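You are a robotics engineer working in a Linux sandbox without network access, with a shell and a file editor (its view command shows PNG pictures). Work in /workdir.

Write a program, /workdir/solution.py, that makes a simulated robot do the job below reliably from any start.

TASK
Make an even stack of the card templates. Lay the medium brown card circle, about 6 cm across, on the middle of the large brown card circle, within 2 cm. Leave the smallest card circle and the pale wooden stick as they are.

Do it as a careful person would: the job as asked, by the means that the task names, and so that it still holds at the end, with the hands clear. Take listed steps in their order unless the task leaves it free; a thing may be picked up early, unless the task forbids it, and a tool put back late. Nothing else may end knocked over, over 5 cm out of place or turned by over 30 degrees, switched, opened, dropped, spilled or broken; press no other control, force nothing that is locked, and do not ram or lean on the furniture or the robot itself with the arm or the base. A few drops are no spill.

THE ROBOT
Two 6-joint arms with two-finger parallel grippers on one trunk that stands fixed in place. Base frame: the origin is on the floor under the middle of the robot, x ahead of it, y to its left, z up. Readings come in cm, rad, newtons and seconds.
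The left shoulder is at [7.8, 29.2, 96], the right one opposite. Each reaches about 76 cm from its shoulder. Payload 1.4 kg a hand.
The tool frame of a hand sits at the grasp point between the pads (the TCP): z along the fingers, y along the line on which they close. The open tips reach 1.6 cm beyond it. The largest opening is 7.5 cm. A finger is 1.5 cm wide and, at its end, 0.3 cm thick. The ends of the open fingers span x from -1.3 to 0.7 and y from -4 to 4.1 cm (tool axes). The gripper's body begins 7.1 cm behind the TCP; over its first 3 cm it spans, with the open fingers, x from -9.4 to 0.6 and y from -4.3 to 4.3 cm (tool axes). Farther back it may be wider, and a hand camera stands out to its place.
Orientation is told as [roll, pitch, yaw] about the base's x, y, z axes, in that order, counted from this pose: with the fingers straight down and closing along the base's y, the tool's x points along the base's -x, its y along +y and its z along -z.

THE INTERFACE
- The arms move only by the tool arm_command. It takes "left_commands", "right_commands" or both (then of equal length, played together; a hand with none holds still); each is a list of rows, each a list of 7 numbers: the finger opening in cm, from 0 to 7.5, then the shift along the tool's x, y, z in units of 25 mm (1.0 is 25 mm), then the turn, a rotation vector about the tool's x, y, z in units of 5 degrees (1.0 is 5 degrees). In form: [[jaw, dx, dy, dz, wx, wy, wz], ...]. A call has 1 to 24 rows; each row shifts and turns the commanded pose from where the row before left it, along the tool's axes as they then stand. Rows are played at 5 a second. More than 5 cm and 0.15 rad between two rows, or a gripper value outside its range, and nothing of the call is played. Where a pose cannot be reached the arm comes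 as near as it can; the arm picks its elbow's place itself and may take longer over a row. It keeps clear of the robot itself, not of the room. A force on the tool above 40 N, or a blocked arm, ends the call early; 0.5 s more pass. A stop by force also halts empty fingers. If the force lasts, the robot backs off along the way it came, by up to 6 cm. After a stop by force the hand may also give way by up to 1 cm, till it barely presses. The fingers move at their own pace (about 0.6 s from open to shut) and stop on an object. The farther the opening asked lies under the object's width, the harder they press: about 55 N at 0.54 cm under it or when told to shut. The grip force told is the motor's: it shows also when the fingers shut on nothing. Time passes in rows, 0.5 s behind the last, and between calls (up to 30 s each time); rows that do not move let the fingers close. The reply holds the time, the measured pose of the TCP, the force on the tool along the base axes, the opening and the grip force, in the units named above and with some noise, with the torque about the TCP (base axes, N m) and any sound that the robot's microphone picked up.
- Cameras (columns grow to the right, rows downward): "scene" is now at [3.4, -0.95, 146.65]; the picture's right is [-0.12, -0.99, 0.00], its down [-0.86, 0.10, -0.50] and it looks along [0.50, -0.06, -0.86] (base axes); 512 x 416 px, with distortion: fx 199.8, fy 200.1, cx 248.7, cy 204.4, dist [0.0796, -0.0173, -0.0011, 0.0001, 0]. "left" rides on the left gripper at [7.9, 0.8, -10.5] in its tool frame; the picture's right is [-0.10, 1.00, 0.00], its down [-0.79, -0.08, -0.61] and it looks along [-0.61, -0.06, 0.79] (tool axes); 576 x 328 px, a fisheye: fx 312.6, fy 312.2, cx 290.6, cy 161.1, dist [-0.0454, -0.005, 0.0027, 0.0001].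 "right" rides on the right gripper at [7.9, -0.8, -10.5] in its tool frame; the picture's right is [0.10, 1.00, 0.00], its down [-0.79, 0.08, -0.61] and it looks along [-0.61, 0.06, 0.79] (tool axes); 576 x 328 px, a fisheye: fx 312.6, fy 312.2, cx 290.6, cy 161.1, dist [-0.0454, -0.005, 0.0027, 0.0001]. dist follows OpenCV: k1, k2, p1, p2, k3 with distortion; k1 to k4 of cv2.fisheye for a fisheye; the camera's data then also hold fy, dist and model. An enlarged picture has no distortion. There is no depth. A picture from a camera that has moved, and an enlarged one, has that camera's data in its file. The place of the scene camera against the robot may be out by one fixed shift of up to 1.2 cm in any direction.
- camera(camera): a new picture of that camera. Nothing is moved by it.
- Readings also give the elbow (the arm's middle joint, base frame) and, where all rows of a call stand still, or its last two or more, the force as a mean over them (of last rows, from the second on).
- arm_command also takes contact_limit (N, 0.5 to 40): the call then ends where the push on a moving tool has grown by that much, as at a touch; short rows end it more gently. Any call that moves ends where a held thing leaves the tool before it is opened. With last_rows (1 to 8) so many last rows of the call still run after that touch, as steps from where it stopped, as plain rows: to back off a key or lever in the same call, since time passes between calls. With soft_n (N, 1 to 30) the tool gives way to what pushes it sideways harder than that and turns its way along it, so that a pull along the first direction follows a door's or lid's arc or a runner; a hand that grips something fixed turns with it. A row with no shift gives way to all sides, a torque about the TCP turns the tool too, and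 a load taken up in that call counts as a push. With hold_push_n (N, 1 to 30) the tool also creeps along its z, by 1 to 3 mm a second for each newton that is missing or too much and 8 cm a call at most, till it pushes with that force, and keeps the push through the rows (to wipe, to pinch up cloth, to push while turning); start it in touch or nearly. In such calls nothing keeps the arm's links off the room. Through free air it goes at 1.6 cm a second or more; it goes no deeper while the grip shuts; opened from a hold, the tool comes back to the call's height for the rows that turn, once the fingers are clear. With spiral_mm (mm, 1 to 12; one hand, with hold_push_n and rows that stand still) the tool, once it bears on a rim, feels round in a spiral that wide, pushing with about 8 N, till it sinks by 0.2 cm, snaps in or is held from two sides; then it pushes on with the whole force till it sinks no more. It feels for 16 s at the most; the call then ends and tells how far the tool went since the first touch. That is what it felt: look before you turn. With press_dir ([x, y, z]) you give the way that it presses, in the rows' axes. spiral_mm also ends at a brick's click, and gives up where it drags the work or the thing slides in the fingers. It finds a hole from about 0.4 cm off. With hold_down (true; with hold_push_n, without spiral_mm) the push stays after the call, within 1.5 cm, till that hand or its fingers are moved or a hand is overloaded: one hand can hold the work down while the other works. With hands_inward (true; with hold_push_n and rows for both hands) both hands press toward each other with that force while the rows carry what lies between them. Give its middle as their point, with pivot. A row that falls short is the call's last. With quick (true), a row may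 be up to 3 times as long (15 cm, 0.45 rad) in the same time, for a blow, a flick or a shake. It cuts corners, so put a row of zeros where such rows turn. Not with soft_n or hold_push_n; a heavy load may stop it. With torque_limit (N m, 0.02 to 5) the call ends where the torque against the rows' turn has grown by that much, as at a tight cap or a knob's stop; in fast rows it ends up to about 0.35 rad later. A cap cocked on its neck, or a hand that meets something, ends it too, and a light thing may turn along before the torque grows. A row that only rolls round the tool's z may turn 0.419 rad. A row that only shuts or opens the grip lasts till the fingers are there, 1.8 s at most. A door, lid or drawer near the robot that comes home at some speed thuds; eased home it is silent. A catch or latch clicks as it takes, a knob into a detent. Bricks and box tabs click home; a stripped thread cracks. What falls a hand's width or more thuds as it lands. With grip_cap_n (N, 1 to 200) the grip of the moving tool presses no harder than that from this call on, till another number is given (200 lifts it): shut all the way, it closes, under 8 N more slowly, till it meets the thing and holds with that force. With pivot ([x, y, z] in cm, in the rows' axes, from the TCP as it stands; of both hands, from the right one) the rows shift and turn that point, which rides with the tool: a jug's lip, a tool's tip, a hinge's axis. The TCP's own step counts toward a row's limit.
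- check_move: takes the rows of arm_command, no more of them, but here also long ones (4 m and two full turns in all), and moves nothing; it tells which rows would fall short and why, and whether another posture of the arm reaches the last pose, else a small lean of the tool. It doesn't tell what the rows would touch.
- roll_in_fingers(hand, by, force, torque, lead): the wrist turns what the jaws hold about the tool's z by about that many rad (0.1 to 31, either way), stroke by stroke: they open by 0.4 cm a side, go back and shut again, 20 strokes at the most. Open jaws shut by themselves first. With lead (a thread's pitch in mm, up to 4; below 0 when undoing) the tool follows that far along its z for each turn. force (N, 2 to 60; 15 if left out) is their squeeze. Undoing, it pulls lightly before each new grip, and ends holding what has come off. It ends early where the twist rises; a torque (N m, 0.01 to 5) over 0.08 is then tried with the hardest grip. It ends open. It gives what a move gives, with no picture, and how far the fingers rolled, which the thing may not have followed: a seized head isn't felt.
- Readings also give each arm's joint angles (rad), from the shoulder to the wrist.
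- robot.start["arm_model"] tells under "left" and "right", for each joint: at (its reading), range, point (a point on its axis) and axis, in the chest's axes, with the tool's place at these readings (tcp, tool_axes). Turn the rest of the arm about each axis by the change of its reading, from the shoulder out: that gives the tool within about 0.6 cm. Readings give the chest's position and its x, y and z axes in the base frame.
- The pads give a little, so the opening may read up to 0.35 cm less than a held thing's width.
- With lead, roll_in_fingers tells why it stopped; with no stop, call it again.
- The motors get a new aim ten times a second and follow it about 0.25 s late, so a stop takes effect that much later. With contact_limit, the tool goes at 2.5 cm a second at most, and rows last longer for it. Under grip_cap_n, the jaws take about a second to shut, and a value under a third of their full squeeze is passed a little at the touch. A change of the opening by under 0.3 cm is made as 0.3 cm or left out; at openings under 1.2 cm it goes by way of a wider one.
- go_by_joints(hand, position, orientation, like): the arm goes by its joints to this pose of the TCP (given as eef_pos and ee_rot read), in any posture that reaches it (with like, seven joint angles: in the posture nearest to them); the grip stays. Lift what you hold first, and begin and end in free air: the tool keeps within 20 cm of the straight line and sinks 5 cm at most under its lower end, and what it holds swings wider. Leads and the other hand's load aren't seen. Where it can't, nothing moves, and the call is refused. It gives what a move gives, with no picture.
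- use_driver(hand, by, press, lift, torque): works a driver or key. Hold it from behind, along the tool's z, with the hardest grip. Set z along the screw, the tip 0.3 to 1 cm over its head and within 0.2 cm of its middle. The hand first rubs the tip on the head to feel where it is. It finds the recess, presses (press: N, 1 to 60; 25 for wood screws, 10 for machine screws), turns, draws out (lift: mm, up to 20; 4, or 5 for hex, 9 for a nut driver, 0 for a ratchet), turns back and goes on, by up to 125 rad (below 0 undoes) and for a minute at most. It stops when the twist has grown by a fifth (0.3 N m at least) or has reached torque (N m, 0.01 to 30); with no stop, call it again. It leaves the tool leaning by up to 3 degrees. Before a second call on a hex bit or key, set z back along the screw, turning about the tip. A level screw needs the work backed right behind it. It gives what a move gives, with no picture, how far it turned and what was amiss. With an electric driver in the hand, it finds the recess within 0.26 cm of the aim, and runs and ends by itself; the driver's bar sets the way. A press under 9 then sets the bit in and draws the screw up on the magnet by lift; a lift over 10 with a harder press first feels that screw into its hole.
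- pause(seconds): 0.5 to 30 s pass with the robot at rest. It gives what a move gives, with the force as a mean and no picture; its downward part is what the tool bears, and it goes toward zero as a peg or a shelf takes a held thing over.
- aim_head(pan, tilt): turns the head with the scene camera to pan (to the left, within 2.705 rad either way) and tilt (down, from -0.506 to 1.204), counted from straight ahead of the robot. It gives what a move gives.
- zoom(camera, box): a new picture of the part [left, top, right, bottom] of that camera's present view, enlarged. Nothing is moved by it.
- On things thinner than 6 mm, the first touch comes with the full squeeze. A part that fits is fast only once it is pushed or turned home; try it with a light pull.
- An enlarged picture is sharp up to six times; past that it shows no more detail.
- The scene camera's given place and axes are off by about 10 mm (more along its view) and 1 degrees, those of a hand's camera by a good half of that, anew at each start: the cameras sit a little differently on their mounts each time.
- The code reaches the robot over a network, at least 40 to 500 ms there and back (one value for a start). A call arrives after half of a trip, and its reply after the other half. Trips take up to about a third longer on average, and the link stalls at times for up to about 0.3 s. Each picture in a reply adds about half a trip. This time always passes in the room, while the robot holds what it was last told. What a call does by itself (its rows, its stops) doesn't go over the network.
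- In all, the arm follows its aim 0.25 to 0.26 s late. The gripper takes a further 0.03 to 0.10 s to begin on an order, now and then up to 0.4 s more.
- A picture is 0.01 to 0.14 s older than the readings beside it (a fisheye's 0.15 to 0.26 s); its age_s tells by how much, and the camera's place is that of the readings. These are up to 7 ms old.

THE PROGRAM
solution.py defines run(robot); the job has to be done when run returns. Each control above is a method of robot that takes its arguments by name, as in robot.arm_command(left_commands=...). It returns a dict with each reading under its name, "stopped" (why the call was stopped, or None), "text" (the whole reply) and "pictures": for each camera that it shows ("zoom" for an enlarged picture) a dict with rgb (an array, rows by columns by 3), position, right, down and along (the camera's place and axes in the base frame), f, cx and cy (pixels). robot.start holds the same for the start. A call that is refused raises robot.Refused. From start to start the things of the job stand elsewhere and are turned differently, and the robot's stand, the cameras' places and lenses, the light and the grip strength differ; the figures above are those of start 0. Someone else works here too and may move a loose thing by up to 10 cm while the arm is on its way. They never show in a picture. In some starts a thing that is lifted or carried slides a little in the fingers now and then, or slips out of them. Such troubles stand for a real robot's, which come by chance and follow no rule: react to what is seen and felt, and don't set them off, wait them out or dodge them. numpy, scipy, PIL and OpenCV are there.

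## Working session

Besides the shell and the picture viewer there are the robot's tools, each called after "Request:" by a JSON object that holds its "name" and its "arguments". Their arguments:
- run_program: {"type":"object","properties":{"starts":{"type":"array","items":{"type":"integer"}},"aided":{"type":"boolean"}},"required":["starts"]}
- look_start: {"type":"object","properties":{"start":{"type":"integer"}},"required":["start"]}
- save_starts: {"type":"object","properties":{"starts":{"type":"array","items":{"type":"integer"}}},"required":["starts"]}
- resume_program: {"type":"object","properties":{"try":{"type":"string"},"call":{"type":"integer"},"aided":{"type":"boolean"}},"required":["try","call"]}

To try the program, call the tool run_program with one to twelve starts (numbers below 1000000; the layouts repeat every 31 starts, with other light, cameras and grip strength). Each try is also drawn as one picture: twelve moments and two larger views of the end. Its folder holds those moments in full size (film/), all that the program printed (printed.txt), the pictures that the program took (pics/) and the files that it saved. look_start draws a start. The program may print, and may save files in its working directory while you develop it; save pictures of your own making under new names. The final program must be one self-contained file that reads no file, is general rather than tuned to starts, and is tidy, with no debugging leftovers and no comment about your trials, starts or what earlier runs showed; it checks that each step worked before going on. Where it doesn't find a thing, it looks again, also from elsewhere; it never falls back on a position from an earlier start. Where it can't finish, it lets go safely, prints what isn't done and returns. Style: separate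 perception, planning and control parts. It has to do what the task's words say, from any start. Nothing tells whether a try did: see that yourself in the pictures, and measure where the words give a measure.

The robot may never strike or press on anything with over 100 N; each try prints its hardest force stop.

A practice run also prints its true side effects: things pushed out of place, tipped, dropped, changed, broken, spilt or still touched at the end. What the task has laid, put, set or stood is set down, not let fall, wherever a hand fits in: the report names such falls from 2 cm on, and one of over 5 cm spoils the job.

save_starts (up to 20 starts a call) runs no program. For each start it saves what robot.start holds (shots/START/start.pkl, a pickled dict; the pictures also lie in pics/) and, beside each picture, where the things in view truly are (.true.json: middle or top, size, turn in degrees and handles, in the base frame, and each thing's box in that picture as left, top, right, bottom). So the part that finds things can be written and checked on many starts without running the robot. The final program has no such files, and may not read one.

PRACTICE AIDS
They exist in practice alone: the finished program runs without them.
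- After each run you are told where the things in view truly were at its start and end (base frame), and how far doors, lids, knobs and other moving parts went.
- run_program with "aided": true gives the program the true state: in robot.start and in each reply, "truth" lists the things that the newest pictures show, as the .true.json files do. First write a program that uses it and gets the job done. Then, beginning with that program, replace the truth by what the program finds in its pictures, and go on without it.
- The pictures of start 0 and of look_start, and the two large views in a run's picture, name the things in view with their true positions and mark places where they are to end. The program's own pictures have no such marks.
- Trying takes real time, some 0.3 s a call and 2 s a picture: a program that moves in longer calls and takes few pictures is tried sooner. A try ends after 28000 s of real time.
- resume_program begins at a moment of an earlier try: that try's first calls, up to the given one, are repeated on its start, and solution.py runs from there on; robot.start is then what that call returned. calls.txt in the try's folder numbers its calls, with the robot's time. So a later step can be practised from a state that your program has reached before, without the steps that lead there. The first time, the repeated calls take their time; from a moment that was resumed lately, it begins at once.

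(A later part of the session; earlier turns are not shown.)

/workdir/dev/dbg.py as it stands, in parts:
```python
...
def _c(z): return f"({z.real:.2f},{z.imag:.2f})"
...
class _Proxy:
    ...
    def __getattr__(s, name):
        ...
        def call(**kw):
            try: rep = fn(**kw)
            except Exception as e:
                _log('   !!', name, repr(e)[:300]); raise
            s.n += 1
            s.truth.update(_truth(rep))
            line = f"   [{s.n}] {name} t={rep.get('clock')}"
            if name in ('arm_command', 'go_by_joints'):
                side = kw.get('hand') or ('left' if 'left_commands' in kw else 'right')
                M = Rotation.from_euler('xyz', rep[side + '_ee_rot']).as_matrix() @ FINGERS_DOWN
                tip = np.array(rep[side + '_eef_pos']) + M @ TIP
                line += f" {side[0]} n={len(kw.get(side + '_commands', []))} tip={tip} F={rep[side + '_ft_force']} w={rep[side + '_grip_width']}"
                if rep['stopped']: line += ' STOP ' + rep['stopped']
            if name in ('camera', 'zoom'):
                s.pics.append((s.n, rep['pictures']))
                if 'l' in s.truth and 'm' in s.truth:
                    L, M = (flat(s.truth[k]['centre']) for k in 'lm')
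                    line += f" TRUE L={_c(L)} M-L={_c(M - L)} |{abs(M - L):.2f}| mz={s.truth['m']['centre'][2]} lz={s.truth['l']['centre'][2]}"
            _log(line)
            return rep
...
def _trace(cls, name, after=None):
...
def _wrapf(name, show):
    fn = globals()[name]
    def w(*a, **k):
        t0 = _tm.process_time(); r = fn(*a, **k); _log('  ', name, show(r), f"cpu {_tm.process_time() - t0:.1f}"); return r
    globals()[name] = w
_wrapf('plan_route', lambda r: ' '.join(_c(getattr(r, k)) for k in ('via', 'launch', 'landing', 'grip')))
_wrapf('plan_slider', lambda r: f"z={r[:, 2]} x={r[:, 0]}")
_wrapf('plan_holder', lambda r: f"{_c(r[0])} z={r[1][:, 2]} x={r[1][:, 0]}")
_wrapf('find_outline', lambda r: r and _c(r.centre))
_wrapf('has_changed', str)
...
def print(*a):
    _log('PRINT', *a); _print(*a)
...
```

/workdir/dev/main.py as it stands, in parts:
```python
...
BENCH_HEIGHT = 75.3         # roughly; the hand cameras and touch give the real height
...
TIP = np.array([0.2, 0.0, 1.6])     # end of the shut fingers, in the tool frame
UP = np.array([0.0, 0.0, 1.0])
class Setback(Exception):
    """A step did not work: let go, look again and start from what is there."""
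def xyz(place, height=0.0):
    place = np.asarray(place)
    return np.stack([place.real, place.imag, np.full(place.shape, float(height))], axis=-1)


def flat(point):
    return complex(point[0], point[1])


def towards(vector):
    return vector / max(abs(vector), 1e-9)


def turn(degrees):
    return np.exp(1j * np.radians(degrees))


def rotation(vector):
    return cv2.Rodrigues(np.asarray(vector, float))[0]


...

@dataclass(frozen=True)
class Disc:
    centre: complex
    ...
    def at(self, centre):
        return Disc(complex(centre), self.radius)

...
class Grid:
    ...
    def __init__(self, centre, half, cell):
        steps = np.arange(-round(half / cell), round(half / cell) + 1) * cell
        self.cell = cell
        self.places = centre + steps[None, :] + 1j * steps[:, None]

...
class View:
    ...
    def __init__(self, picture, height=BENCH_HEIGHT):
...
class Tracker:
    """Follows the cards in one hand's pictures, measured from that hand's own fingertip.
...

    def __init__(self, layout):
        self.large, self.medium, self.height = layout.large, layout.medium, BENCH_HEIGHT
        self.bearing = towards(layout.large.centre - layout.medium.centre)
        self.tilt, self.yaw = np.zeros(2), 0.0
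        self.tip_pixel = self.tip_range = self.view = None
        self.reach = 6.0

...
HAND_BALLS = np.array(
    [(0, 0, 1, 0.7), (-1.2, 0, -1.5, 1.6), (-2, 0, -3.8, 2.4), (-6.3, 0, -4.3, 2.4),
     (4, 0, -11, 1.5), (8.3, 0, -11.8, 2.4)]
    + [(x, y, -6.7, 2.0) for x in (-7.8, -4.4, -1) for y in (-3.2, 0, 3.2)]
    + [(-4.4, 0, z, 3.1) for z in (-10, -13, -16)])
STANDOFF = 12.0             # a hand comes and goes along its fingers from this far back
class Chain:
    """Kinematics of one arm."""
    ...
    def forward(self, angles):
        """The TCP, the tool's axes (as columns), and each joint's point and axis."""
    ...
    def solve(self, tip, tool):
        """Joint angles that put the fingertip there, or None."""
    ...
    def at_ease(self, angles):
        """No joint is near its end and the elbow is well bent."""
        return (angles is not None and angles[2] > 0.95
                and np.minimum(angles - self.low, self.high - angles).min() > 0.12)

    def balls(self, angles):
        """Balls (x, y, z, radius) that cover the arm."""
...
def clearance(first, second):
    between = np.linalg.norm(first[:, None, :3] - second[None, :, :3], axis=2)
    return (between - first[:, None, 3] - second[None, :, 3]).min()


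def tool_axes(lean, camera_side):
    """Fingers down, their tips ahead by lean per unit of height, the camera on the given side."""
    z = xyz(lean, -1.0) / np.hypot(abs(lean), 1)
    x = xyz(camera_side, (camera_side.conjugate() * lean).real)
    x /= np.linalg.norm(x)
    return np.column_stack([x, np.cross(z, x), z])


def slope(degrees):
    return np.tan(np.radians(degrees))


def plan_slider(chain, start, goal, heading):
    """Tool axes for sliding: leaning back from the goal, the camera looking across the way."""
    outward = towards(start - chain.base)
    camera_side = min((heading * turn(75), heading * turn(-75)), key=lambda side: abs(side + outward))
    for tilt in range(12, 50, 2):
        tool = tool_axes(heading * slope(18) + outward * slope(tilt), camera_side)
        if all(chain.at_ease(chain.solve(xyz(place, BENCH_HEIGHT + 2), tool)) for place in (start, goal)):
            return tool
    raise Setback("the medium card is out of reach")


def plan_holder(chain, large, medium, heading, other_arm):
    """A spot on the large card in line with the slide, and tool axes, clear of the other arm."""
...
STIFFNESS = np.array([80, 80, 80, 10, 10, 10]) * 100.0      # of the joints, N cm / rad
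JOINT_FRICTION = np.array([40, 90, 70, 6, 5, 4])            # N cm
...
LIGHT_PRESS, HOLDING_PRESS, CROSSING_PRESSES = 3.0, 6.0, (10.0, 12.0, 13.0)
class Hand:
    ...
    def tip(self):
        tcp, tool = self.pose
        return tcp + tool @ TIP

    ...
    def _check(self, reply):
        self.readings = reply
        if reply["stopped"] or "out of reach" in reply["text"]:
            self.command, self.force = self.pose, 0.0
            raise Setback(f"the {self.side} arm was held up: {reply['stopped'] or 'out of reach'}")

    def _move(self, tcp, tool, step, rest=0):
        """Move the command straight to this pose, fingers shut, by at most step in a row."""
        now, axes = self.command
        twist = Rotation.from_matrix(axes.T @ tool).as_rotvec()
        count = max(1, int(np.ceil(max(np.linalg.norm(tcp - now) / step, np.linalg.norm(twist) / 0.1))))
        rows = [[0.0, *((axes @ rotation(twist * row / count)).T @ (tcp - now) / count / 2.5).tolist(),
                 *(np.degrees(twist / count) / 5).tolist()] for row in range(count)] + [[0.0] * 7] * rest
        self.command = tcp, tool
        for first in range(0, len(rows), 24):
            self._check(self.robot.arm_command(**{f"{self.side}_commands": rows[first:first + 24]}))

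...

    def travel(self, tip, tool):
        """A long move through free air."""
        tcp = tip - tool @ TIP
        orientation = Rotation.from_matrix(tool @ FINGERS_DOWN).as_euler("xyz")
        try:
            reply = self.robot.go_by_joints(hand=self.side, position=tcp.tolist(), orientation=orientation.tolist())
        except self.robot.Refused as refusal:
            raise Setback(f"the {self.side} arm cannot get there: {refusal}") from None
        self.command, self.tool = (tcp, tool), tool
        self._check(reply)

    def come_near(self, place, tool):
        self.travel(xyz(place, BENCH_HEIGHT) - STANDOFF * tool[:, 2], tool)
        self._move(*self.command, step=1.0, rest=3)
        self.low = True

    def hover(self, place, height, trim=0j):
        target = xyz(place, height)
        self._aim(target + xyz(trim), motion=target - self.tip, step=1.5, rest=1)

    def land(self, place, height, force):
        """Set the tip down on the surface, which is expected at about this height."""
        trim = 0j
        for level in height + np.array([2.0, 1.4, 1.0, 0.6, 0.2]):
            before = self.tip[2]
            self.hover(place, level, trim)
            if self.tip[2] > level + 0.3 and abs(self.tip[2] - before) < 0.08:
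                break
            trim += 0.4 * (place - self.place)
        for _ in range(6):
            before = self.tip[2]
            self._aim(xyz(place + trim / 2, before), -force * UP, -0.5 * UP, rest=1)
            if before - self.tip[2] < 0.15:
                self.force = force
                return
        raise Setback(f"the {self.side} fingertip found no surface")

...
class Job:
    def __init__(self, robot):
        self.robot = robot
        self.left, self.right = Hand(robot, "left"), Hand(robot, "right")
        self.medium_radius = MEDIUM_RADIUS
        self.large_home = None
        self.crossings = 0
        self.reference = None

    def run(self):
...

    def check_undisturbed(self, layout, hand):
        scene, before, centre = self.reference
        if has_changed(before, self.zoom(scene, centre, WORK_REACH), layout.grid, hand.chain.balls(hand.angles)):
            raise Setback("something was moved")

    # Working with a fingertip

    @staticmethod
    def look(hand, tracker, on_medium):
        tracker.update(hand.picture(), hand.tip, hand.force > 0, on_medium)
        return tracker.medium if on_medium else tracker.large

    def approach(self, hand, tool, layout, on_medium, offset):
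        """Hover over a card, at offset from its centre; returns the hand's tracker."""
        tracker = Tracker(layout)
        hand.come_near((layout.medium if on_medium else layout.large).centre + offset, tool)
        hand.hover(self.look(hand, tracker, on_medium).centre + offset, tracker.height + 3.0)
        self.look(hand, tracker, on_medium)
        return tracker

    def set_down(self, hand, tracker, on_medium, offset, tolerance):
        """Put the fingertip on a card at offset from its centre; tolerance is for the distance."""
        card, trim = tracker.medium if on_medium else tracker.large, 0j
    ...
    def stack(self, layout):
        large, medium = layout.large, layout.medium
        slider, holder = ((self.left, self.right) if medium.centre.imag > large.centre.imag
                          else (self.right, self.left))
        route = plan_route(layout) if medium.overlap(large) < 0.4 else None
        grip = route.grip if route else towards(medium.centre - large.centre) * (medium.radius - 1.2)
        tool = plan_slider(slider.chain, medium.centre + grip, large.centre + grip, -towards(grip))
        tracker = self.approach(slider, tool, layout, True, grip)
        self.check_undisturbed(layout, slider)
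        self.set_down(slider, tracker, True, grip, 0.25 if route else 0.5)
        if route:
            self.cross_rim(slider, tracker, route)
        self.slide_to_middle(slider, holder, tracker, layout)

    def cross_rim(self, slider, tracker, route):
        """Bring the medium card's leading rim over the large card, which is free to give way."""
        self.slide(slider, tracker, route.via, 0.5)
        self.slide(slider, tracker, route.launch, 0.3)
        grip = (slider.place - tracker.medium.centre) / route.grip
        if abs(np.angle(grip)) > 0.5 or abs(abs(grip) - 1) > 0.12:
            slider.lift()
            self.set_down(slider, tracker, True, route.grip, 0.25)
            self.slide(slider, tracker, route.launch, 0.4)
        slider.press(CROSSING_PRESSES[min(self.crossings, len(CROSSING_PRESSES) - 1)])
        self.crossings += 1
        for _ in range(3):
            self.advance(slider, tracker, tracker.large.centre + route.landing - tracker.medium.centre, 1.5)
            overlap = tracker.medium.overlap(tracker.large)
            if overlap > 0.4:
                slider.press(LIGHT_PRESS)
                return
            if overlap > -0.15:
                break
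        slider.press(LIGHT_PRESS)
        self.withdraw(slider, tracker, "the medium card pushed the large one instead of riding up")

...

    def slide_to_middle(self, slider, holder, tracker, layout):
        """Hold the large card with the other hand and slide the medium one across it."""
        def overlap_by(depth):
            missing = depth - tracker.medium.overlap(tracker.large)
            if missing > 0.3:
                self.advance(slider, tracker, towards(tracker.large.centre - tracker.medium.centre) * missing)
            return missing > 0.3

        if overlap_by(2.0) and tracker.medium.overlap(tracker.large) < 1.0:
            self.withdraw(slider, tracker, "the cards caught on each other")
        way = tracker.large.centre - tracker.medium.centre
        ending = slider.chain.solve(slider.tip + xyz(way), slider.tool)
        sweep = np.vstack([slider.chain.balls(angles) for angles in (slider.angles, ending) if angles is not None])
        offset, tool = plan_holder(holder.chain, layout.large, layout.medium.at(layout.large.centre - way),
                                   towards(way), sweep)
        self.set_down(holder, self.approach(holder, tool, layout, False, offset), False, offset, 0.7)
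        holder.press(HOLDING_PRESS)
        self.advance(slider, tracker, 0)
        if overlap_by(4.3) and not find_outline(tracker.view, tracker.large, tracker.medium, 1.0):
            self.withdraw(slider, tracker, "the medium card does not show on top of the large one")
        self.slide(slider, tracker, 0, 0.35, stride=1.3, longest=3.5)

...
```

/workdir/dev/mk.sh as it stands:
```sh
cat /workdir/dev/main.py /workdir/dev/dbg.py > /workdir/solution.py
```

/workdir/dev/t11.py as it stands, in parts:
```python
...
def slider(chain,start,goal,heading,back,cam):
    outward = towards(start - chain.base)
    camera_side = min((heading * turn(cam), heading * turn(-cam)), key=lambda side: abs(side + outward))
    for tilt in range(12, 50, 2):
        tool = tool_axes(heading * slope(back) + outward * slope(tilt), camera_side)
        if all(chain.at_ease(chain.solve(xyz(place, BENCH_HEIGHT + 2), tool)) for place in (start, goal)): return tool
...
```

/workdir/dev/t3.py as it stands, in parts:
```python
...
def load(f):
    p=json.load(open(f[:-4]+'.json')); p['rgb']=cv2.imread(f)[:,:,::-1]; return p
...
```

View /workdir/start0/pics/000_scene.png

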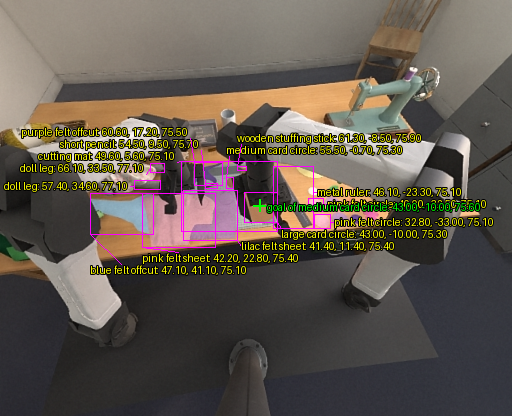

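```bash
cd /workdir; ls shots; python - <<'E'
import json,glob
for s in (0,2,5):
    f=glob.glob(f'shots/{s}/pics/*scene*.true.json')[0]
    d=json.load(open(f))
    print(s)
    for t in (d if isinstance(d,list) else d.get('things',d)):
        print('  ',{k:v for k,v in t.items() if k!='box'})
E
```

```text
0
1
10
11
12
13
14
15
2
3
4
5
6
7
8
9
0
   {'name': 'medium card circle', 'centre': [55.5, -0.7, 75.3], 'corners': [[57.7, -2.8, 75.3], [57.7, 1.5, 75.3], [53.3, 1.5, 75.3], [53.3, -2.8, 75.3]], 'top_z': 75.3, 'own_corners': [[53.3, 1.5, 75.3], [53.3, -2.8, 75.3], [57.7, -2.8, 75.3], [57.7, 1.5, 75.3]], 'lies_open': 1.0}
   {'name': 'large card circle', 'centre': [43.0, -10.0, 75.3], 'corners': [[49.1, -4.6, 75.3], [37.6, -4.0, 75.3], [36.9, -15.4, 75.3], [48.4, -16.1, 75.3]], 'top_z': 75.3, 'own_corners': [[37.3, -4.3, 75.3], [37.3, -15.7, 75.3], [48.7, -15.7, 75.3], [48.7, -4.3, 75.3]], 'lies_open': 1.0}
   {'name': 'wooden stuffing stick', 'centre': [61.3, -8.5, 75.9], 'size': [11.9, 1.5, 1.2], 'yaw': 71.0, 'tilt': 0, 'foot_top_z': [75.2, 76.5]}
   {'name': 'small card circle', 'centre': [59.6, -6.1, 75.3], 'corners': [[60.9, -7.5, 75.3], [60.9, -4.7, 75.3], [58.2, -4.7, 75.3], [58.2, -7.5, 75.3]], 'top_z': 75.3, 'own_corners': [[58.2, -4.7, 75.3], [58.2, -7.5, 75.3], [60.9, -7.5, 75.3], [60.9, -4.7, 75.3]], 'lies_open': 1.0}
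   {'name': 'lilac felt sheet', 'centre': [41.4, 11.4, 75.4], 'corners': [[49.8, 24.8, 75.4], [31.8, 22.4, 75.3], [29.7, 0.8, 75.1], [50.6, -1.7, 75.4]], 'top_z': 75.6, 'own_corners': [[31.8, 22.4, 75.3], [29.7, 0.8, 75.1], [50.6, -1.7, 75.4], [49.8, 24.8, 75.4]], 'lies_open': 1.0}
   {'name': 'pink felt sheet', 'centre': [42.2, 22.8, 75.4], 'corners': [[52.0, 37.1, 75.2], [30.7, 31.0, 75.1], [36.6, 9.4, 75.5], [47.2, 8.6, 75.5]], 'top_z': 75.8, 'own_corners': [[30.7, 31.0, 75.1], [29.6, 17.8, 75.1], [49.0, 10.4, 75.5], [52.0, 37.1, 75.2]], 'lies_open': 1.0}
   {'name': 'cutting mat', 'centre': [49.6, 5.6, 75.1], 'size': [45.9, 33.4, 0.3], 'yaw': -90.0, 'tilt': 0, 'foot_top_z': [75.0, 75.3]}
   {'name': 'short pencil', 'centre': [54.5, 9.5, 75.7], 'size': [6.6, 0.9, 0.7], 'yaw': -78.0, 'tilt': 0, 'foot_top_z': [75.3, 76.0]}
   {'name': 'purple felt offcut', 'centre': [60.6, 17.2, 75.5], 'corners': [[67.5, 3.7, 75.4], [60.2, 30.2, 75.3], [57.3, 27.8, 75.4], [55.4, 7.1, 75.4]], 'top_z': 75.9, 'own_corners': [[57.3, 27.8, 75.4], [55.4, 7.1, 75.4], [67.5, 3.7, 75.4], [60.2, 30.2, 75.3]], 'lies_open': 1.0}
   {'name': 'drawing compass', 'centre': [65.1, 19.9, 75.7], 'size': [10.5, 2.5, 0.9], 'yaw': -90.0, 'tilt': 1, 'foot_top_z': [75.1, 76.2]}
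   {'name': 'doll leg', 'centre': [57.4, 34.6, 77.1], 'moves': 'turns', 'axis': [0.97, -0.26, 0.0], 'pivot': [60.9, 47.1, 76.7], 'now': -0.0, 'shut_open': [-12.0, 85.0]}
   {'name': 'blue felt offcut', 'centre': [47.1, 41.1, 75.1], 'corners': [[54.7, 59.1, 75.1], [52.9, 60.9, 75.1], [35.5, 31.8, 75.1], [50.6, 30.3, 75.1]], 'top_z': 75.4, 'own_corners': [[37.7, 36.6, 75.1], [35.5, 31.8, 75.1], [53.6, 33.7, 75.1], [54.7, 59.1, 75.1]], 'lies_open': 1.0}
   {'name': 'metal ruler', 'centre': [46.1, -23.3, 75.1], 'size': [31.0, 4.0, 0.2], 'yaw': 14.0, 'tilt': 0, 'foot_top_z': [75.0, 75.2]}
   {'name': 'pink felt circle', 'centre': [32.8, -33.0, 75.1], 'corners': [[35.2, -31.2, 75.1], [31.0, -30.6, 75.1], [30.4, -34.8, 75.1], [34.6, -35.4, 75.1]], 'top_z': 75.1, 'own_corners': [[30.7, -30.9, 75.1], [30.7, -35.1, 75.1], [34.9, -35.1, 75.1], [34.9, -30.9, 75.1]], 'lies_open': 1.0}
   {'name': 'pink felt circle', 'centre': [40.0, -32.5, 75.1], 'corners': [[42.4, -34.3, 75.1], [41.8, -30.1, 75.1], [37.6, -30.7, 75.1], [38.2, -34.9, 75.1]], 'top_z': 75.1, 'own_corners': [[37.9, -30.4, 75.1], [37.9, -34.6, 75.1], [42.1, -34.6, 75.1], [42.1, -30.4, 75.1]], 'lies_open': 1.0}
   {'name': 'doll leg', 'centre': [66.1, 33.5, 77.1], 'moves': 'turns', 'axis': [1.0, 0.08, 0.0], 'pivot': [64.8, 46.9, 76.7], 'now': -0.1, 'shut_open': [-12.0, 85.0]}
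2
   {'name': 'medium card circle', 'centre': [50.5, 9.3, 75.3], 'corners': [[52.7, 7.2, 75.3], [52.7, 11.5, 75.3], [48.3, 11.5, 75.3], [48.3, 7.2, 75.3]], 'top_z': 75.3, 'own_corners': [[48.3, 11.5, 75.3], [48.3, 7.2, 75.3], [52.7, 7.2, 75.3], [52.7, 11.5, 75.3]], 'lies_open': 1.0}
   {'name': 'large card circle', 'centre': [38.0, 0.0, 75.3], 'corners': [[44.1, 5.4, 75.3], [32.6, 6.0, 75.3], [31.9, -5.4, 75.3], [43.4, -6.1, 75.3]], 'top_z': 75.3, 'own_corners': [[32.3, 5.7, 75.3], [32.3, -5.7, 75.3], [43.7, -5.7, 75.3], [43.7, 5.7, 75.3]], 'lies_open': 1.0}
   {'name': 'wooden stuffing stick', 'centre': [48.2, -0.7, 75.9], 'size': [11.9, 1.5, 1.2], 'yaw': -97.0, 'tilt': 0, 'foot_top_z': [75.2, 76.5]}
   {'name': 'small card circle', 'centre': [54.6, 3.9, 75.3], 'corners': [[55.9, 2.5, 75.3], [55.9, 5.3, 75.3], [53.2, 5.3, 75.3], [53.2, 2.5, 75.3]], 'top_z': 75.3, 'own_corners': [[53.2, 5.3, 75.3], [53.2, 2.5, 75.3], [55.9, 2.5, 75.3], [55.9, 5.3, 75.3]], 'lies_open': 1.0}
   {'name': 'lilac felt sheet', 'centre': [36.4, 21.4, 75.4], 'corners': [[44.8, 34.8, 75.4], [26.8, 32.4, 75.3], [24.7, 10.8, 75.1], [45.6, 8.3, 75.4]], 'top_z': 75.6, 'own_corners': [[26.8, 32.4, 75.3], [24.7, 10.8, 75.1], [45.6, 8.3, 75.4], [44.8, 34.8, 75.4]], 'lies_open': 1.0}
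   {'name': 'cutting mat', 'centre': [44.6, 15.6, 75.1], 'size': [45.9, 33.4, 0.3], 'yaw': -90.0, 'tilt': 0, 'foot_top_z': [75.0, 75.3]}
   {'name': 'pink felt sheet', 'centre': [37.2, 32.8, 75.4], 'corners': [[47.0, 47.1, 75.2], [25.8, 41.0, 75.1], [31.6, 19.4, 75.5], [42.2, 18.6, 75.5]], 'top_z': 75.8, 'own_corners': [[25.8, 41.0, 75.1], [24.6, 27.8, 75.1], [44.0, 20.4, 75.5], [47.0, 47.1, 75.2]], 'lies_open': 1.0}
   {'name': 'metal ruler', 'centre': [41.1, -13.3, 75.1], 'size': [31.0, 4.0, 0.2], 'yaw': 14.0, 'tilt': 0, 'foot_top_z': [75.0, 75.2]}
   {'name': 'pink felt circle', 'centre': [27.8, -23.0, 75.1], 'corners': [[30.2, -21.2, 75.1], [26.0, -20.6, 75.1], [25.4, -24.8, 75.1], [29.6, -25.4, 75.1]], 'top_z': 75.1, 'own_corners': [[25.7, -20.9, 75.1], [25.7, -25.1, 75.1], [29.9, -25.1, 75.1], [29.9, -20.9, 75.1]], 'lies_open': 1.0}
   {'name': 'short pencil', 'centre': [49.5, 19.5, 75.7], 'size': [6.6, 0.9, 0.7], 'yaw': -78.0, 'tilt': 0, 'foot_top_z': [75.3, 76.0]}
   {'name': 'pink felt circle', 'centre': [35.0, -22.5, 75.1], 'corners': [[37.4, -24.3, 75.1], [36.8, -20.1, 75.1], [32.6, -20.7, 75.1], [33.2, -24.9, 75.1]], 'top_z': 75.1, 'own_corners': [[32.9, -20.4, 75.1], [32.9, -24.6, 75.1], [37.1, -24.6, 75.1], [37.1, -20.4, 75.1]], 'lies_open': 1.0}
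   {'name': 'small white felt dot', 'centre': [41.5, -23.5, 75.1], 'corners': [[42.9, -24.9, 75.1], [42.9, -22.1, 75.1], [40.1, -22.1, 75.1], [40.1, -24.9, 75.1]], 'top_z': 75.1, 'own_corners': [[40.1, -22.1, 75.1], [40.1, -24.9, 75.1], [42.9, -24.9, 75.1], [42.9, -22.1, 75.1]], 'lies_open': 1.0}
   {'name': 'lilac felt circle', 'centre': [27.8, -30.0, 75.1], 'corners': [[30.2, -28.2, 75.1], [26.0, -27.6, 75.1], [25.4, -31.8, 75.1], [29.6, -32.4, 75.1]], 'top_z': 75.1, 'own_corners': [[25.7, -27.9, 75.1], [25.7, -32.1, 75.1], [29.9, -32.1, 75.1], [29.9, -27.9, 75.1]], 'lies_open': 1.0}
   {'name': 'lilac felt circle', 'centre': [35.0, -29.5, 75.1], 'corners': [[37.4, -27.7, 75.1], [33.2, -27.1, 75.1], [32.6, -31.3, 75.1], [36.8, -31.9, 75.1]], 'top_z': 75.1, 'own_corners': [[32.9, -27.4, 75.1], [32.9, -31.6, 75.1], [37.1, -31.6, 75.1], [37.1, -27.4, 75.1]], 'lies_open': 1.0}
   {'name': 'purple felt offcut', 'centre': [55.6, 27.2, 75.5], 'corners': [[62.5, 13.7, 75.4], [55.2, 40.2, 75.3], [52.3, 37.8, 75.4], [50.4, 17.1, 75.4]], 'top_z': 75.9, 'own_corners': [[52.3, 37.8, 75.4], [50.4, 17.1, 75.4], [62.5, 13.7, 75.4], [55.2, 40.2, 75.3]], 'lies_open': 1.0}
   {'name': 'light felt leaf', 'centre': [41.5, -32.1, 75.1], 'corners': [[43.2, -33.7, 75.1], [41.0, -29.7, 75.1], [39.8, -30.3, 75.1], [42.0, -34.3, 75.1]], 'top_z': 75.1, 'own_corners': [[40.2, -29.6, 75.1], [40.8, -33.4, 75.1], [42.8, -34.5, 75.1], [42.2, -30.6, 75.1]], 'lies_open': 1.0}
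5
   {'name': 'medium card circle', 'centre': [45.5, -0.7, 75.3], 'corners': [[47.7, -2.8, 75.3], [47.7, 1.5, 75.3], [43.3, 1.5, 75.3], [43.3, -2.8, 75.3]], 'top_z': 75.3, 'own_corners': [[43.3, 1.5, 75.3], [43.3, -2.8, 75.3], [47.7, -2.8, 75.3], [47.7, 1.5, 75.3]], 'lies_open': 1.0}
   {'name': 'large card circle', 'centre': [33.0, -10.0, 75.3], 'corners': [[39.1, -4.6, 75.3], [27.6, -4.0, 75.3], [26.9, -15.4, 75.3], [38.4, -16.1, 75.3]], 'top_z': 75.3, 'own_corners': [[27.3, -4.3, 75.3], [27.3, -15.7, 75.3], [38.7, -15.7, 75.3], [38.7, -4.3, 75.3]], 'lies_open': 1.0}
   {'name': 'wooden stuffing stick', 'centre': [50.2, -12.8, 75.9], 'size': [11.9, 1.5, 1.2], 'yaw': 165.0, 'tilt': 0, 'foot_top_z': [75.2, 76.5]}
   {'name': 'small card circle', 'centre': [49.6, -6.1, 75.3], 'corners': [[50.9, -7.5, 75.3], [50.9, -4.7, 75.3], [48.2, -4.7, 75.3], [48.2, -7.5, 75.3]], 'top_z': 75.3, 'own_corners': [[48.2, -4.7, 75.3], [48.2, -7.5, 75.3], [50.9, -7.5, 75.3], [50.9, -4.7, 75.3]], 'lies_open': 1.0}
   {'name': 'metal ruler', 'centre': [36.1, -23.3, 75.1], 'size': [31.0, 4.0, 0.2], 'yaw': 14.0, 'tilt': 0, 'foot_top_z': [75.0, 75.2]}
   {'name': 'pink felt circle', 'centre': [30.0, -32.5, 75.1], 'corners': [[32.4, -34.3, 75.1], [31.8, -30.1, 75.1], [27.6, -30.7, 75.1], [28.2, -34.9, 75.1]], 'top_z': 75.1, 'own_corners': [[27.9, -30.4, 75.1], [27.9, -34.6, 75.1], [32.1, -34.6, 75.1], [32.1, -30.4, 75.1]], 'lies_open': 1.0}
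   {'name': 'small white felt dot', 'centre': [36.5, -33.5, 75.1], 'corners': [[37.9, -34.9, 75.1], [37.9, -32.1, 75.1], [35.1, -32.1, 75.1], [35.1, -34.9, 75.1]], 'top_z': 75.1, 'own_corners': [[35.1, -32.1, 75.1], [35.1, -34.9, 75.1], [37.9, -34.9, 75.1], [37.9, -32.1, 75.1]], 'lies_open': 1.0}
   {'name': 'lilac felt sheet', 'centre': [31.4, 11.4, 75.4], 'corners': [[39.8, 24.8, 75.4], [21.8, 22.4, 75.3], [19.7, 0.8, 75.1], [40.6, -1.7, 75.4]], 'top_z': 75.6, 'own_corners': [[21.8, 22.4, 75.3], [19.7, 0.8, 75.1], [40.6, -1.7, 75.4], [39.8, 24.8, 75.4]], 'lies_open': 1.0}
   {'name': 'pink felt circle', 'centre': [22.8, -33.0, 75.1], 'corners': [[25.2, -31.2, 75.1], [21.0, -30.6, 75.1], [20.4, -34.8, 75.1], [24.6, -35.4, 75.1]], 'top_z': 75.1, 'own_corners': [[20.7, -30.9, 75.1], [20.7, -35.1, 75.1], [24.9, -35.1, 75.1], [24.9, -30.9, 75.1]], 'lies_open': 1.0}
   {'name': 'pink felt sheet', 'centre': [32.2, 22.8, 75.4], 'corners': [[42.0, 37.1, 75.2], [20.7, 31.0, 75.1], [26.6, 9.4, 75.5], [37.2, 8.6, 75.5]], 'top_z': 75.8, 'own_corners': [[20.7, 31.0, 75.1], [19.6, 17.8, 75.1], [39.0, 10.4, 75.5], [42.0, 37.1, 75.2]], 'lies_open': 1.0}
   {'name': 'lilac felt circle', 'centre': [30.0, -39.5, 75.1], 'corners': [[32.4, -37.7, 75.1], [28.2, -37.1, 75.1], [27.6, -41.3, 75.1], [31.8, -41.9, 75.1]], 'top_z': 75.1, 'own_corners': [[27.9, -37.4, 75.1], [27.9, -41.6, 75.1], [32.1, -41.6, 75.1], [32.1, -37.4, 75.1]], 'lies_open': 1.0}
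   {'name': 'cutting mat', 'centre': [39.6, 5.6, 75.1], 'size': [45.9, 33.4, 0.3], 'yaw': -90.0, 'tilt': 0, 'foot_top_z': [75.0, 75.3]}
   {'name': 'short pencil', 'centre': [44.5, 9.5, 75.7], 'size': [6.6, 0.9, 0.7], 'yaw': -78.0, 'tilt': 0, 'foot_top_z': [75.3, 76.0]}
   {'name': 'light felt leaf', 'centre': [36.5, -42.1, 75.1], 'corners': [[38.2, -43.7, 75.1], [36.0, -39.7, 75.1], [34.8, -40.3, 75.1], [37.0, -44.3, 75.1]], 'top_z': 75.1, 'own_corners': [[35.1, -39.5, 75.1], [35.8, -43.4, 75.1], [37.8, -44.5, 75.1], [37.2, -40.6, 75.1]], 'lies_open': 1.0}
   {'name': 'doll bonnet', 'centre': [51.0, -37.4, 75.8], 'corners': [[59.0, -37.5, 75.1], [51.0, -29.5, 75.1], [43.0, -37.5, 75.1], [51.0, -45.5, 75.1]], 'top_z': 78.3, 'own_corners': [[45.6, -31.6, 75.1], [45.6, -43.4, 75.1], [56.4, -43.4, 75.1], [56.4, -31.6, 75.1]], 'lies_open': 0.94}
   {'name': 'lilac felt circle', 'centre': [22.8, -40.0, 75.1], 'corners': [[25.2, -38.2, 75.1], [21.0, -37.6, 75.1], [20.4, -41.8, 75.1], [24.6, -42.4, 75.1]], 'top_z': 75.1, 'own_corners': [[20.7, -37.9, 75.1], [20.7, -42.1, 75.1], [24.9, -42.1, 75.1], [24.9, -37.9, 75.1]], 'lies_open': 1.0}
```

```bash
cd /workdir; python - <<'E'
import re
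p='dev/main.py'; s=open(p).read()
def rep(a,b,n=1):
    global s
    assert s.count(a)==n,(s.count(a),a)
    s=s.replace(a,b)

# planners
i=s.index('def plan_slider('); j=s.index('@dataclass(frozen=True)\nclass Route')
s=s[:i]+'''def stays_high(tool):
    """Whether the hand's body and camera pass over low things while the fingertip is down."""
    body = HAND_BALLS[3:]
    return ((body[:, :3] - TIP) @ tool[2] - body[:, 3]).min() > 1.5


def slider_options(chain, places, heading):
    """Tool axes for sliding, best first: leaning back from the goal, the camera looking across the way."""
    outward = towards(places[0] - chain.base)
    sides = sorted((heading * turn(60), heading * turn(-60)), key=lambda side: abs(side + outward))
    for camera_side in (*sides, -outward):
        for back, tilt in itertools.product((30, 18, 6), range(12, 50, 3)):
            tool = tool_axes(heading * slope(back) + outward * slope(tilt), camera_side)
            if stays_high(tool) and all(chain.at_ease(chain.solve(xyz(place, BENCH_HEIGHT + 2), tool))
                                        for place in places):
                yield tool


def holder_options(chain, large, medium, other_arm):
    """Spots on the large card about in line with the slide, with tool axes clear of the other arm; best first."""
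    options, heading = [], towards(large.centre - medium.centre)
    for offset, lean, roll in itertools.product((0, -20, 20, -40, 40), (4, 11, 18, 26), (-105, -85, 0, 85, 105)):
        away = heading * turn(offset)
        spot = large.centre + away * (large.radius - 2.0)
        tool = tool_axes(-away * slope(lean), towards(chain.base - spot) * turn(roll))
        postures = [chain.solve(xyz(spot, BENCH_HEIGHT) - back * tool[:, 2], tool) for back in (0, STANDOFF)]
        if stays_high(tool) and all(chain.at_ease(angles) for angles in postures):
            room = min(clearance(chain.balls(angles), other_arm) for angles in postures)
            if room > 1.5:
                options.append((0.7 * lean + 0.3 * abs(offset) - 10 * min(room, 4.0), spot, tool))
    return [option[1:] for option in sorted(options, key=lambda option: option[0])]


'''+s[j:]

# control
i=s.index('    def _move(self, tcp, tool, step, rest=0):'); j=s.index('    def travel(self')
s=s[:i]+'''    def _rows(self, poses):
        """The rows that take the command through these poses, fingers shut."""
        return [[0.0, *(axes.T @ (tcp - before) / 2.5).tolist(),
                 *(Rotation.from_matrix(axes.T @ tool).as_rotvec(degrees=True) / 5).tolist()]
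                for (before, axes), (tcp, tool) in zip([self.command, *poses], poses)]

    def _move(self, tcp, tool, step, rest=0):
        """Move the command straight to this pose, by at most step in a row."""
        now, axes = self.command
        twist = Rotation.from_matrix(axes.T @ tool).as_rotvec()
        count = max(1, int(np.ceil(max(np.linalg.norm(tcp - now) / step, np.linalg.norm(twist) / 0.1))))
        rows = self._rows([(now + share * (tcp - now), axes @ rotation(share * twist))
                           for share in np.arange(1, count + 1) / count]) + [[0.0] * 7] * rest
        self.command = tcp, tool
        for first in range(0, len(rows), 24):
            self._check(self.robot.arm_command(**{f"{self.side}_commands": rows[first:first + 24]}))

    def _sprung(self, angles, force, motion):
        """The command that keeps the joints at these angles, exerting force while moving along motion."""
        jacobian = self.chain.jacobian(angles)
        rates = np.linalg.solve(jacobian, np.r_[motion, 0, 0, 0])
        torques = jacobian[:3].T @ force + JOINT_FRICTION * np.tanh(rates / 0.008)
        return self.chain.forward(angles + torques / STIFFNESS)[:2]

    def _aim(self, tip, force=np.zeros(3), motion=np.zeros(3), step=0.5, rest=0):
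        angles = self.chain.solve(tip, self.tool)
        if angles is None:
            raise Setback(f"the {self.side} hand cannot reach that far")
        self._move(*self._sprung(angles, force, motion), step, rest)

    def can_press(self, places, tool, force, margin):
        """Whether the arm can come down and press at these places in turn without meeting the robot."""
        tips = [xyz(places[0], BENCH_HEIGHT) - STANDOFF * tool[:, 2]]
        tips += [xyz(place - margin * towards(place), BENCH_HEIGHT - margin / 2) for place in places]
        standoff, *postures = (self.chain.solve(tip, tool) for tip in tips)
        if standoff is None or any(angles is None for angles in postures):
            return False
        poses = [self.chain.forward(angles)[:2] for angles in np.linspace(self.angles, standoff, 5)[1:]]
        poses += [self._sprung(angles, -load * UP, np.zeros(3)) for angles in postures for load in (0, force)]
        return "fall short" not in self.robot.check_move(**{f"{self.side}_commands": self._rows(poses)})["text"]

'''+s[j:]

rep('''    def hover(self, place, height, trim=0j):
        target = xyz(place, height)
        self._aim(target + xyz(trim), motion=target - self.tip, step=1.5, rest=1)
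''','''    def hover(self, place, height, trim=0j):
        """Come down to this height over the place."""
        self._aim(xyz(place + trim, height), motion=xyz(place - self.place, -1.0), step=1.5, rest=1)
''')
rep('''        for level in height + np.array([2.0, 1.4, 1.0, 0.6, 0.2]):
            before = self.tip[2]
            self.hover(place, level, trim)
            if self.tip[2] > level + 0.3 and abs(self.tip[2] - before) < 0.08:
                break
''','''        for above in (2.0, 1.4, 1.0, 0.6, 0.2):
            before = self.tip[2]
            self.hover(place, height + above, trim)
            if above < 1.2 and self.tip[2] > height + above + 0.3 and abs(self.tip[2] - before) < 0.08:
                break
''')
rep('''        tool = plan_slider(slider.chain, medium.centre + grip, large.centre + grip, -towards(grip))
''','''        places = [medium.centre + grip, large.centre + grip]
        heading = -towards(route.landing if route else grip)
        tool = self.first((tool for tool in slider_options(slider.chain, places, heading)
                           if slider.can_press(places, tool, CROSSING_PRESSES[-1], self.margin)),
                          "the medium card is out of reach")
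''')
rep('''        offset, tool = plan_holder(holder.chain, layout.large, layout.medium.at(layout.large.centre - way),
                                   towards(way), sweep)
        self.set_down(holder, self.approach(holder, tool, layout, False, offset), False, offset, 0.7)
''','''        spot, tool = self.first((option for option in holder_options(holder.chain, tracker.large, tracker.medium, sweep)
                                 if holder.can_press([option[0]], option[1], HOLDING_PRESS, self.margin)),
                                "there is no room for a hand to hold the large card")
        offset = spot - tracker.large.centre
        self.set_down(holder, self.approach(holder, tool, layout, False, offset), False, offset, 0.7)
''')
rep('''            if overlap > -0.15:
                break
''','''            if abs(overlap) < 0.12:
                break
''')
rep('''        self.crossings = 0
''','''        self.crossings = 0
        self.margin = 1.5
''')
rep('''    @staticmethod
    def look(''','''    @staticmethod
    def first(options, complaint):
        for option in options:
            return option
        raise Setback(complaint)

    @staticmethod
    def look(''')
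open(p,'w').write(s)

p='dev/dbg.py'; s=open(p).read()
i=s.index("_wrapf('plan_slider'"); j=s.index("_wrapf('find_outline'")
s=s[:i]+'''_wrapf('holder_options', lambda r: f"{len(r)} options")
_trace(Hand, 'can_press', lambda h, r, a: f"   can_press {h.side} {[_c(p) for p in a[0]]} z={a[1][:, 2]} x={a[1][:, 0]} -> {r}")
'''+s[j:]
s=s.replace("            if name in ('camera', 'zoom'):","            if name == 'check_move': line += ' ' + rep['text'][:140]\n            if name in ('camera', 'zoom'):")
open(p,'w').write(s)
E
cat > dev/t12.py <<'E'
import pickle,sys,numpy as np,itertools,time
sys.path.insert(0,'/workdir/dev'); from main import *
np.set_printoptions(precision=2,suppress=True,linewidth=170)
st=pickle.load(open('shots/0/start.pkl','rb'))
Lc,Rc=Chain(st,'left'),Chain(st,'right')
for L in (33-15j,33-5j,33+0j,38+0j,38-10j,43-10j,43-15j,43):
  for way,grip in ((-8.6-3.3j,2.06+1.29j),(-9.2-1.4j,2.28+.83j),(-6.5-6.5j,1.3+2j)):
    t0=time.time()
    tool=next(slider_options(Lc,[L+12.5+9.3j+grip,L+grip],towards(way)),None)
    if tool is None: print(L,'none'); continue
    sweep=np.vstack([Lc.balls(Lc.solve(xyz(p,75.3),tool)) for p in (L-way+grip,L+grip)])
    t1=time.time()
    o=holder_options(Rc,Disc(L,8.1),Disc(L-way,3),sweep)
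    body=HAND_BALLS[3:]
    print(L,f"{way:.0f}",tool[:,2],tool[:,0],f"low {((body[:, :3] - TIP) @ tool[2] - body[:, 3]).min():.1f}",len(o),[(f"{np.degrees(np.angle((s-L)/way)):.0f}",f"{np.degrees(np.arccos(-t[2,2])):.0f}",f"{np.degrees(np.angle(flat(t[:,0])/(Rc.base-s))):.0f}",f"{clearance(Rc.balls(Rc.solve(xyz(s,75.3),t)),sweep):.1f}") for s,t in o[:3]],f"{t1-t0:.1f} {time.time()-t1:.1f}")
E
python dev/t12.py
```

```text
(33-15j) -9-3j [ 0.02 -0.56 -0.83] [-0.71  0.58 -0.4 ] low 4.1 49 [('20', '4', '-105', '4.0'), ('-0', '11', '-105', '3.7'), ('-0', '18', '-105', '4.6')] 0.1 0.4
(33-15j) -9-1j [ 0.04 -0.52 -0.85] [-0.56  0.7  -0.45] low 4.8 36 [('0', '18', '105', '3.5'), ('20', '18', '-105', '4.0'), ('0', '26', '85', '3.8')] 0.1 0.4
(33-15j) -6-6j [-0.01 -0.59 -0.81] [-0.95  0.25 -0.17] low 3.1 63 [('-0', '4', '-105', '5.1'), ('-0', '4', '-85', '4.8'), ('-0', '11', '-105', '6.4')] 0.0 0.4
(33-5j) -9-3j [-0.09 -0.42 -0.9 ] [-0.76  0.62 -0.21] low 4.3 53 [('-0', '4', '105', '3.5'), ('-0', '11', '105', '4.6'), ('-0', '18', '85', '4.6')] 0.0 0.3
(33-5j) -9-1j [-0.01 -0.39 -0.92] [-0.59  0.74 -0.3 ] low 5.0 30 [('-0', '18', '105', '4.1'), ('-0', '18', '85', '3.8'), ('20', '18', '105', '4.1')] 0.1 0.3
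(33-5j) -6-6j [-0.11 -0.49 -0.86] [-0.97  0.26 -0.02] low 2.9 71 [('-0', '4', '-105', '4.4'), ('-0', '4', '105', '4.0'), ('-0', '4', '-85', '3.6')] 0.0 0.3
(33+0j) -9-3j [-0.13 -0.36 -0.92] [-0.77  0.62 -0.14] low 4.0 50 [('-0', '11', '85', '4.0'), ('-0', '11', '105', '4.6'), ('-0', '4', '105', '3.1')] 0.0 0.3
(33+0j) -9-1j [-0.11 -0.29 -0.95] [-0.62  0.77 -0.17] low 4.3 27 [('-0', '18', '85', '5.1'), ('-0', '11', '85', '4.0'), ('20', '18', '105', '4.7')] 0.0 0.3
(33+0j) -6-6j [-0.14 -0.46 -0.88] [-0.97  0.26  0.02] low 2.6 72 [('-0', '4', '-105', '4.0'), ('-0', '4', '105', '4.4'), ('-0', '4', '85', '3.6')] 0.0 0.3
(38+0j) -9-3j [ 0.05 -0.41 -0.91] [-0.74  0.6  -0.32] low 5.0 39 [('-0', '18', '105', '4.3'), ('-0', '11', '105', '3.2'), ('-0', '26', '85', '4.5')] 0.1 0.3
(38+0j) -9-1j [ 0.09 -0.35 -0.93] [-0.59  0.74 -0.33] low 5.3 18 [('-0', '18', '105', '3.4'), ('-0', '18', '85', '2.9'), ('20', '18', '105', '3.1')] 0.1 0.3
(38+0j) -6-6j [ 0.05 -0.51 -0.86] [-0.94  0.25 -0.21] low 3.8 66 [('-0', '4', '-105', '4.0'), ('-0', '11', '-105', '4.9'), ('-0', '11', '-85', '4.0')] 0.0 0.3
(38-10j) -9-3j [ 0.12 -0.53 -0.84] [-0.69  0.56 -0.46] low 4.5 41 [('20', '11', '-105', '4.0'), ('-0', '18', '-105', '3.7'), ('-0', '26', '-105', '4.8')] 0.1 0.3
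(38-10j) -9-1j [ 0.16 -0.49 -0.86] [-0.54  0.68 -0.49] low 5.1 25 [('20', '26', '-105', '4.1'), ('0', '18', '105', '2.6'), ('20', '26', '105', '3.7')] 0.1 0.3
(38-10j) -6-6j [ 0.07 -0.58 -0.81] [-0.93  0.25 -0.25] low 3.4 64 [('-0', '4', '-105', '4.9'), ('-0', '4', '-85', '4.2'), ('-0', '11', '-105', '6.2')] 0.0 0.3
(43-10j) -9-3j [ 0.32 -0.57 -0.75] [-0.6   0.49 -0.63] low 2.6 28 [('20', '11', '-105', '3.8'), ('-0', '26', '-105', '4.2'), ('20', '18', '-105', '4.7')] 0.1 0.4
(43-10j) -9-1j [ 0.31 -0.51 -0.8 ] [-0.5   0.63 -0.6 ] low 3.5 12 [('20', '26', '-105', '3.5'), ('40', '18', '-105', '3.3'), ('20', '18', '-105', '2.3')] 0.1 0.3
(43-10j) -6-6j [ 0.27 -0.62 -0.73] [-0.83  0.22 -0.5 ] low 3.2 50 [('-0', '4', '-85', '4.4'), ('-0', '11', '-105', '4.5'), ('-0', '11', '-85', '5.4')] 0.1 0.4
(43-15j) -9-3j [ 0.4  -0.51 -0.76] [-0.6   0.48 -0.64] low 2.6 16 [('-0', '26', '-105', '3.7'), ('20', '18', '-105', '3.4'), ('20', '26', '-85', '4.3')] 0.2 0.4
(43-15j) -9-1j [ 0.45 -0.5  -0.74] [-0.46  0.58 -0.67] low 2.2 7 [('20', '26', '-105', '3.1'), ('20', '18', '-105', '2.0'), ('40', '26', '-85', '3.2')] 0.2 0.4
(43-15j) -6-6j [ 0.29 -0.66 -0.69] [-0.81  0.22 -0.55] low 2.4 51 [('-0', '4', '-85', '4.5'), ('-0', '11', '-105', '4.1'), ('-0', '11', '-85', '5.8')] 0.1 0.4
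43 -9-3j [ 0.26 -0.45 -0.86] [-0.68  0.55 -0.49] low 5.1 24 [('20', '26', '-105', '4.4'), ('40', '18', '-105', '3.9'), ('20', '18', '-105', '3.2')] 0.1 0.3
43 -9-1j [ 0.24 -0.37 -0.9 ] [-0.56  0.7  -0.44] low 5.7 12 [('-0', '18', '105', '2.5'), ('20', '26', '105', '3.0'), ('20', '26', '-105', '2.6')] 0.1 0.3
43 -6-6j [ 0.22 -0.54 -0.81] [-0.89  0.24 -0.4 ] low 3.9 54 [('-0', '4', '-105', '4.2'), ('-0', '11', '-105', '5.0'), ('-0', '11', '-85', '3.9')] 0.1 0.3
```

```bash
cd /workdir; python - <<'E'
p='dev/main.py'; s=open(p).read()
def rep(a,b,n=1):
    global s
    assert s.count(a)==n,(s.count(a),a)
    s=s.replace(a,b)
rep('''    def __init__(self, layout):
        self.large, self.medium, self.height = layout.large, layout.medium, BENCH_HEIGHT
        self.bearing = towards(layout.large.centre - layout.medium.centre)
''','''    def __init__(self, cards):
        self.large, self.medium, self.height = cards.large, cards.medium, BENCH_HEIGHT
        self.bearing = towards(cards.large.centre - cards.medium.centre)
''')
rep('''    def approach(self, hand, tool, layout, on_medium, offset):
        """Hover over a card, at offset from its centre; returns the hand's tracker."""
        tracker = Tracker(layout)
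        hand.come_near((layout.medium if on_medium else layout.large).centre + offset, tool)
''','''    def approach(self, hand, tool, cards, on_medium, offset):
        """Hover over one of the cards, at offset from its centre; returns the hand's tracker."""
        tracker = Tracker(cards)
        hand.come_near((cards.medium if on_medium else cards.large).centre + offset, tool)
''')
rep("self.set_down(holder, self.approach(holder, tool, layout, False, offset), False, offset, 0.7)","self.set_down(holder, self.approach(holder, tool, tracker, False, offset), False, offset, 0.7)")
rep("self.slide_to_middle(slider, holder, tracker, layout)","self.slide_to_middle(slider, holder, tracker)")
rep("def slide_to_middle(self, slider, holder, tracker, layout):","def slide_to_middle(self, slider, holder, tracker):")
open(p,'w').write(s)
E
bash dev/mk.sh; python -c "import ast;ast.parse(open('/workdir/solution.py').read())"
```

```text
(no output)
```

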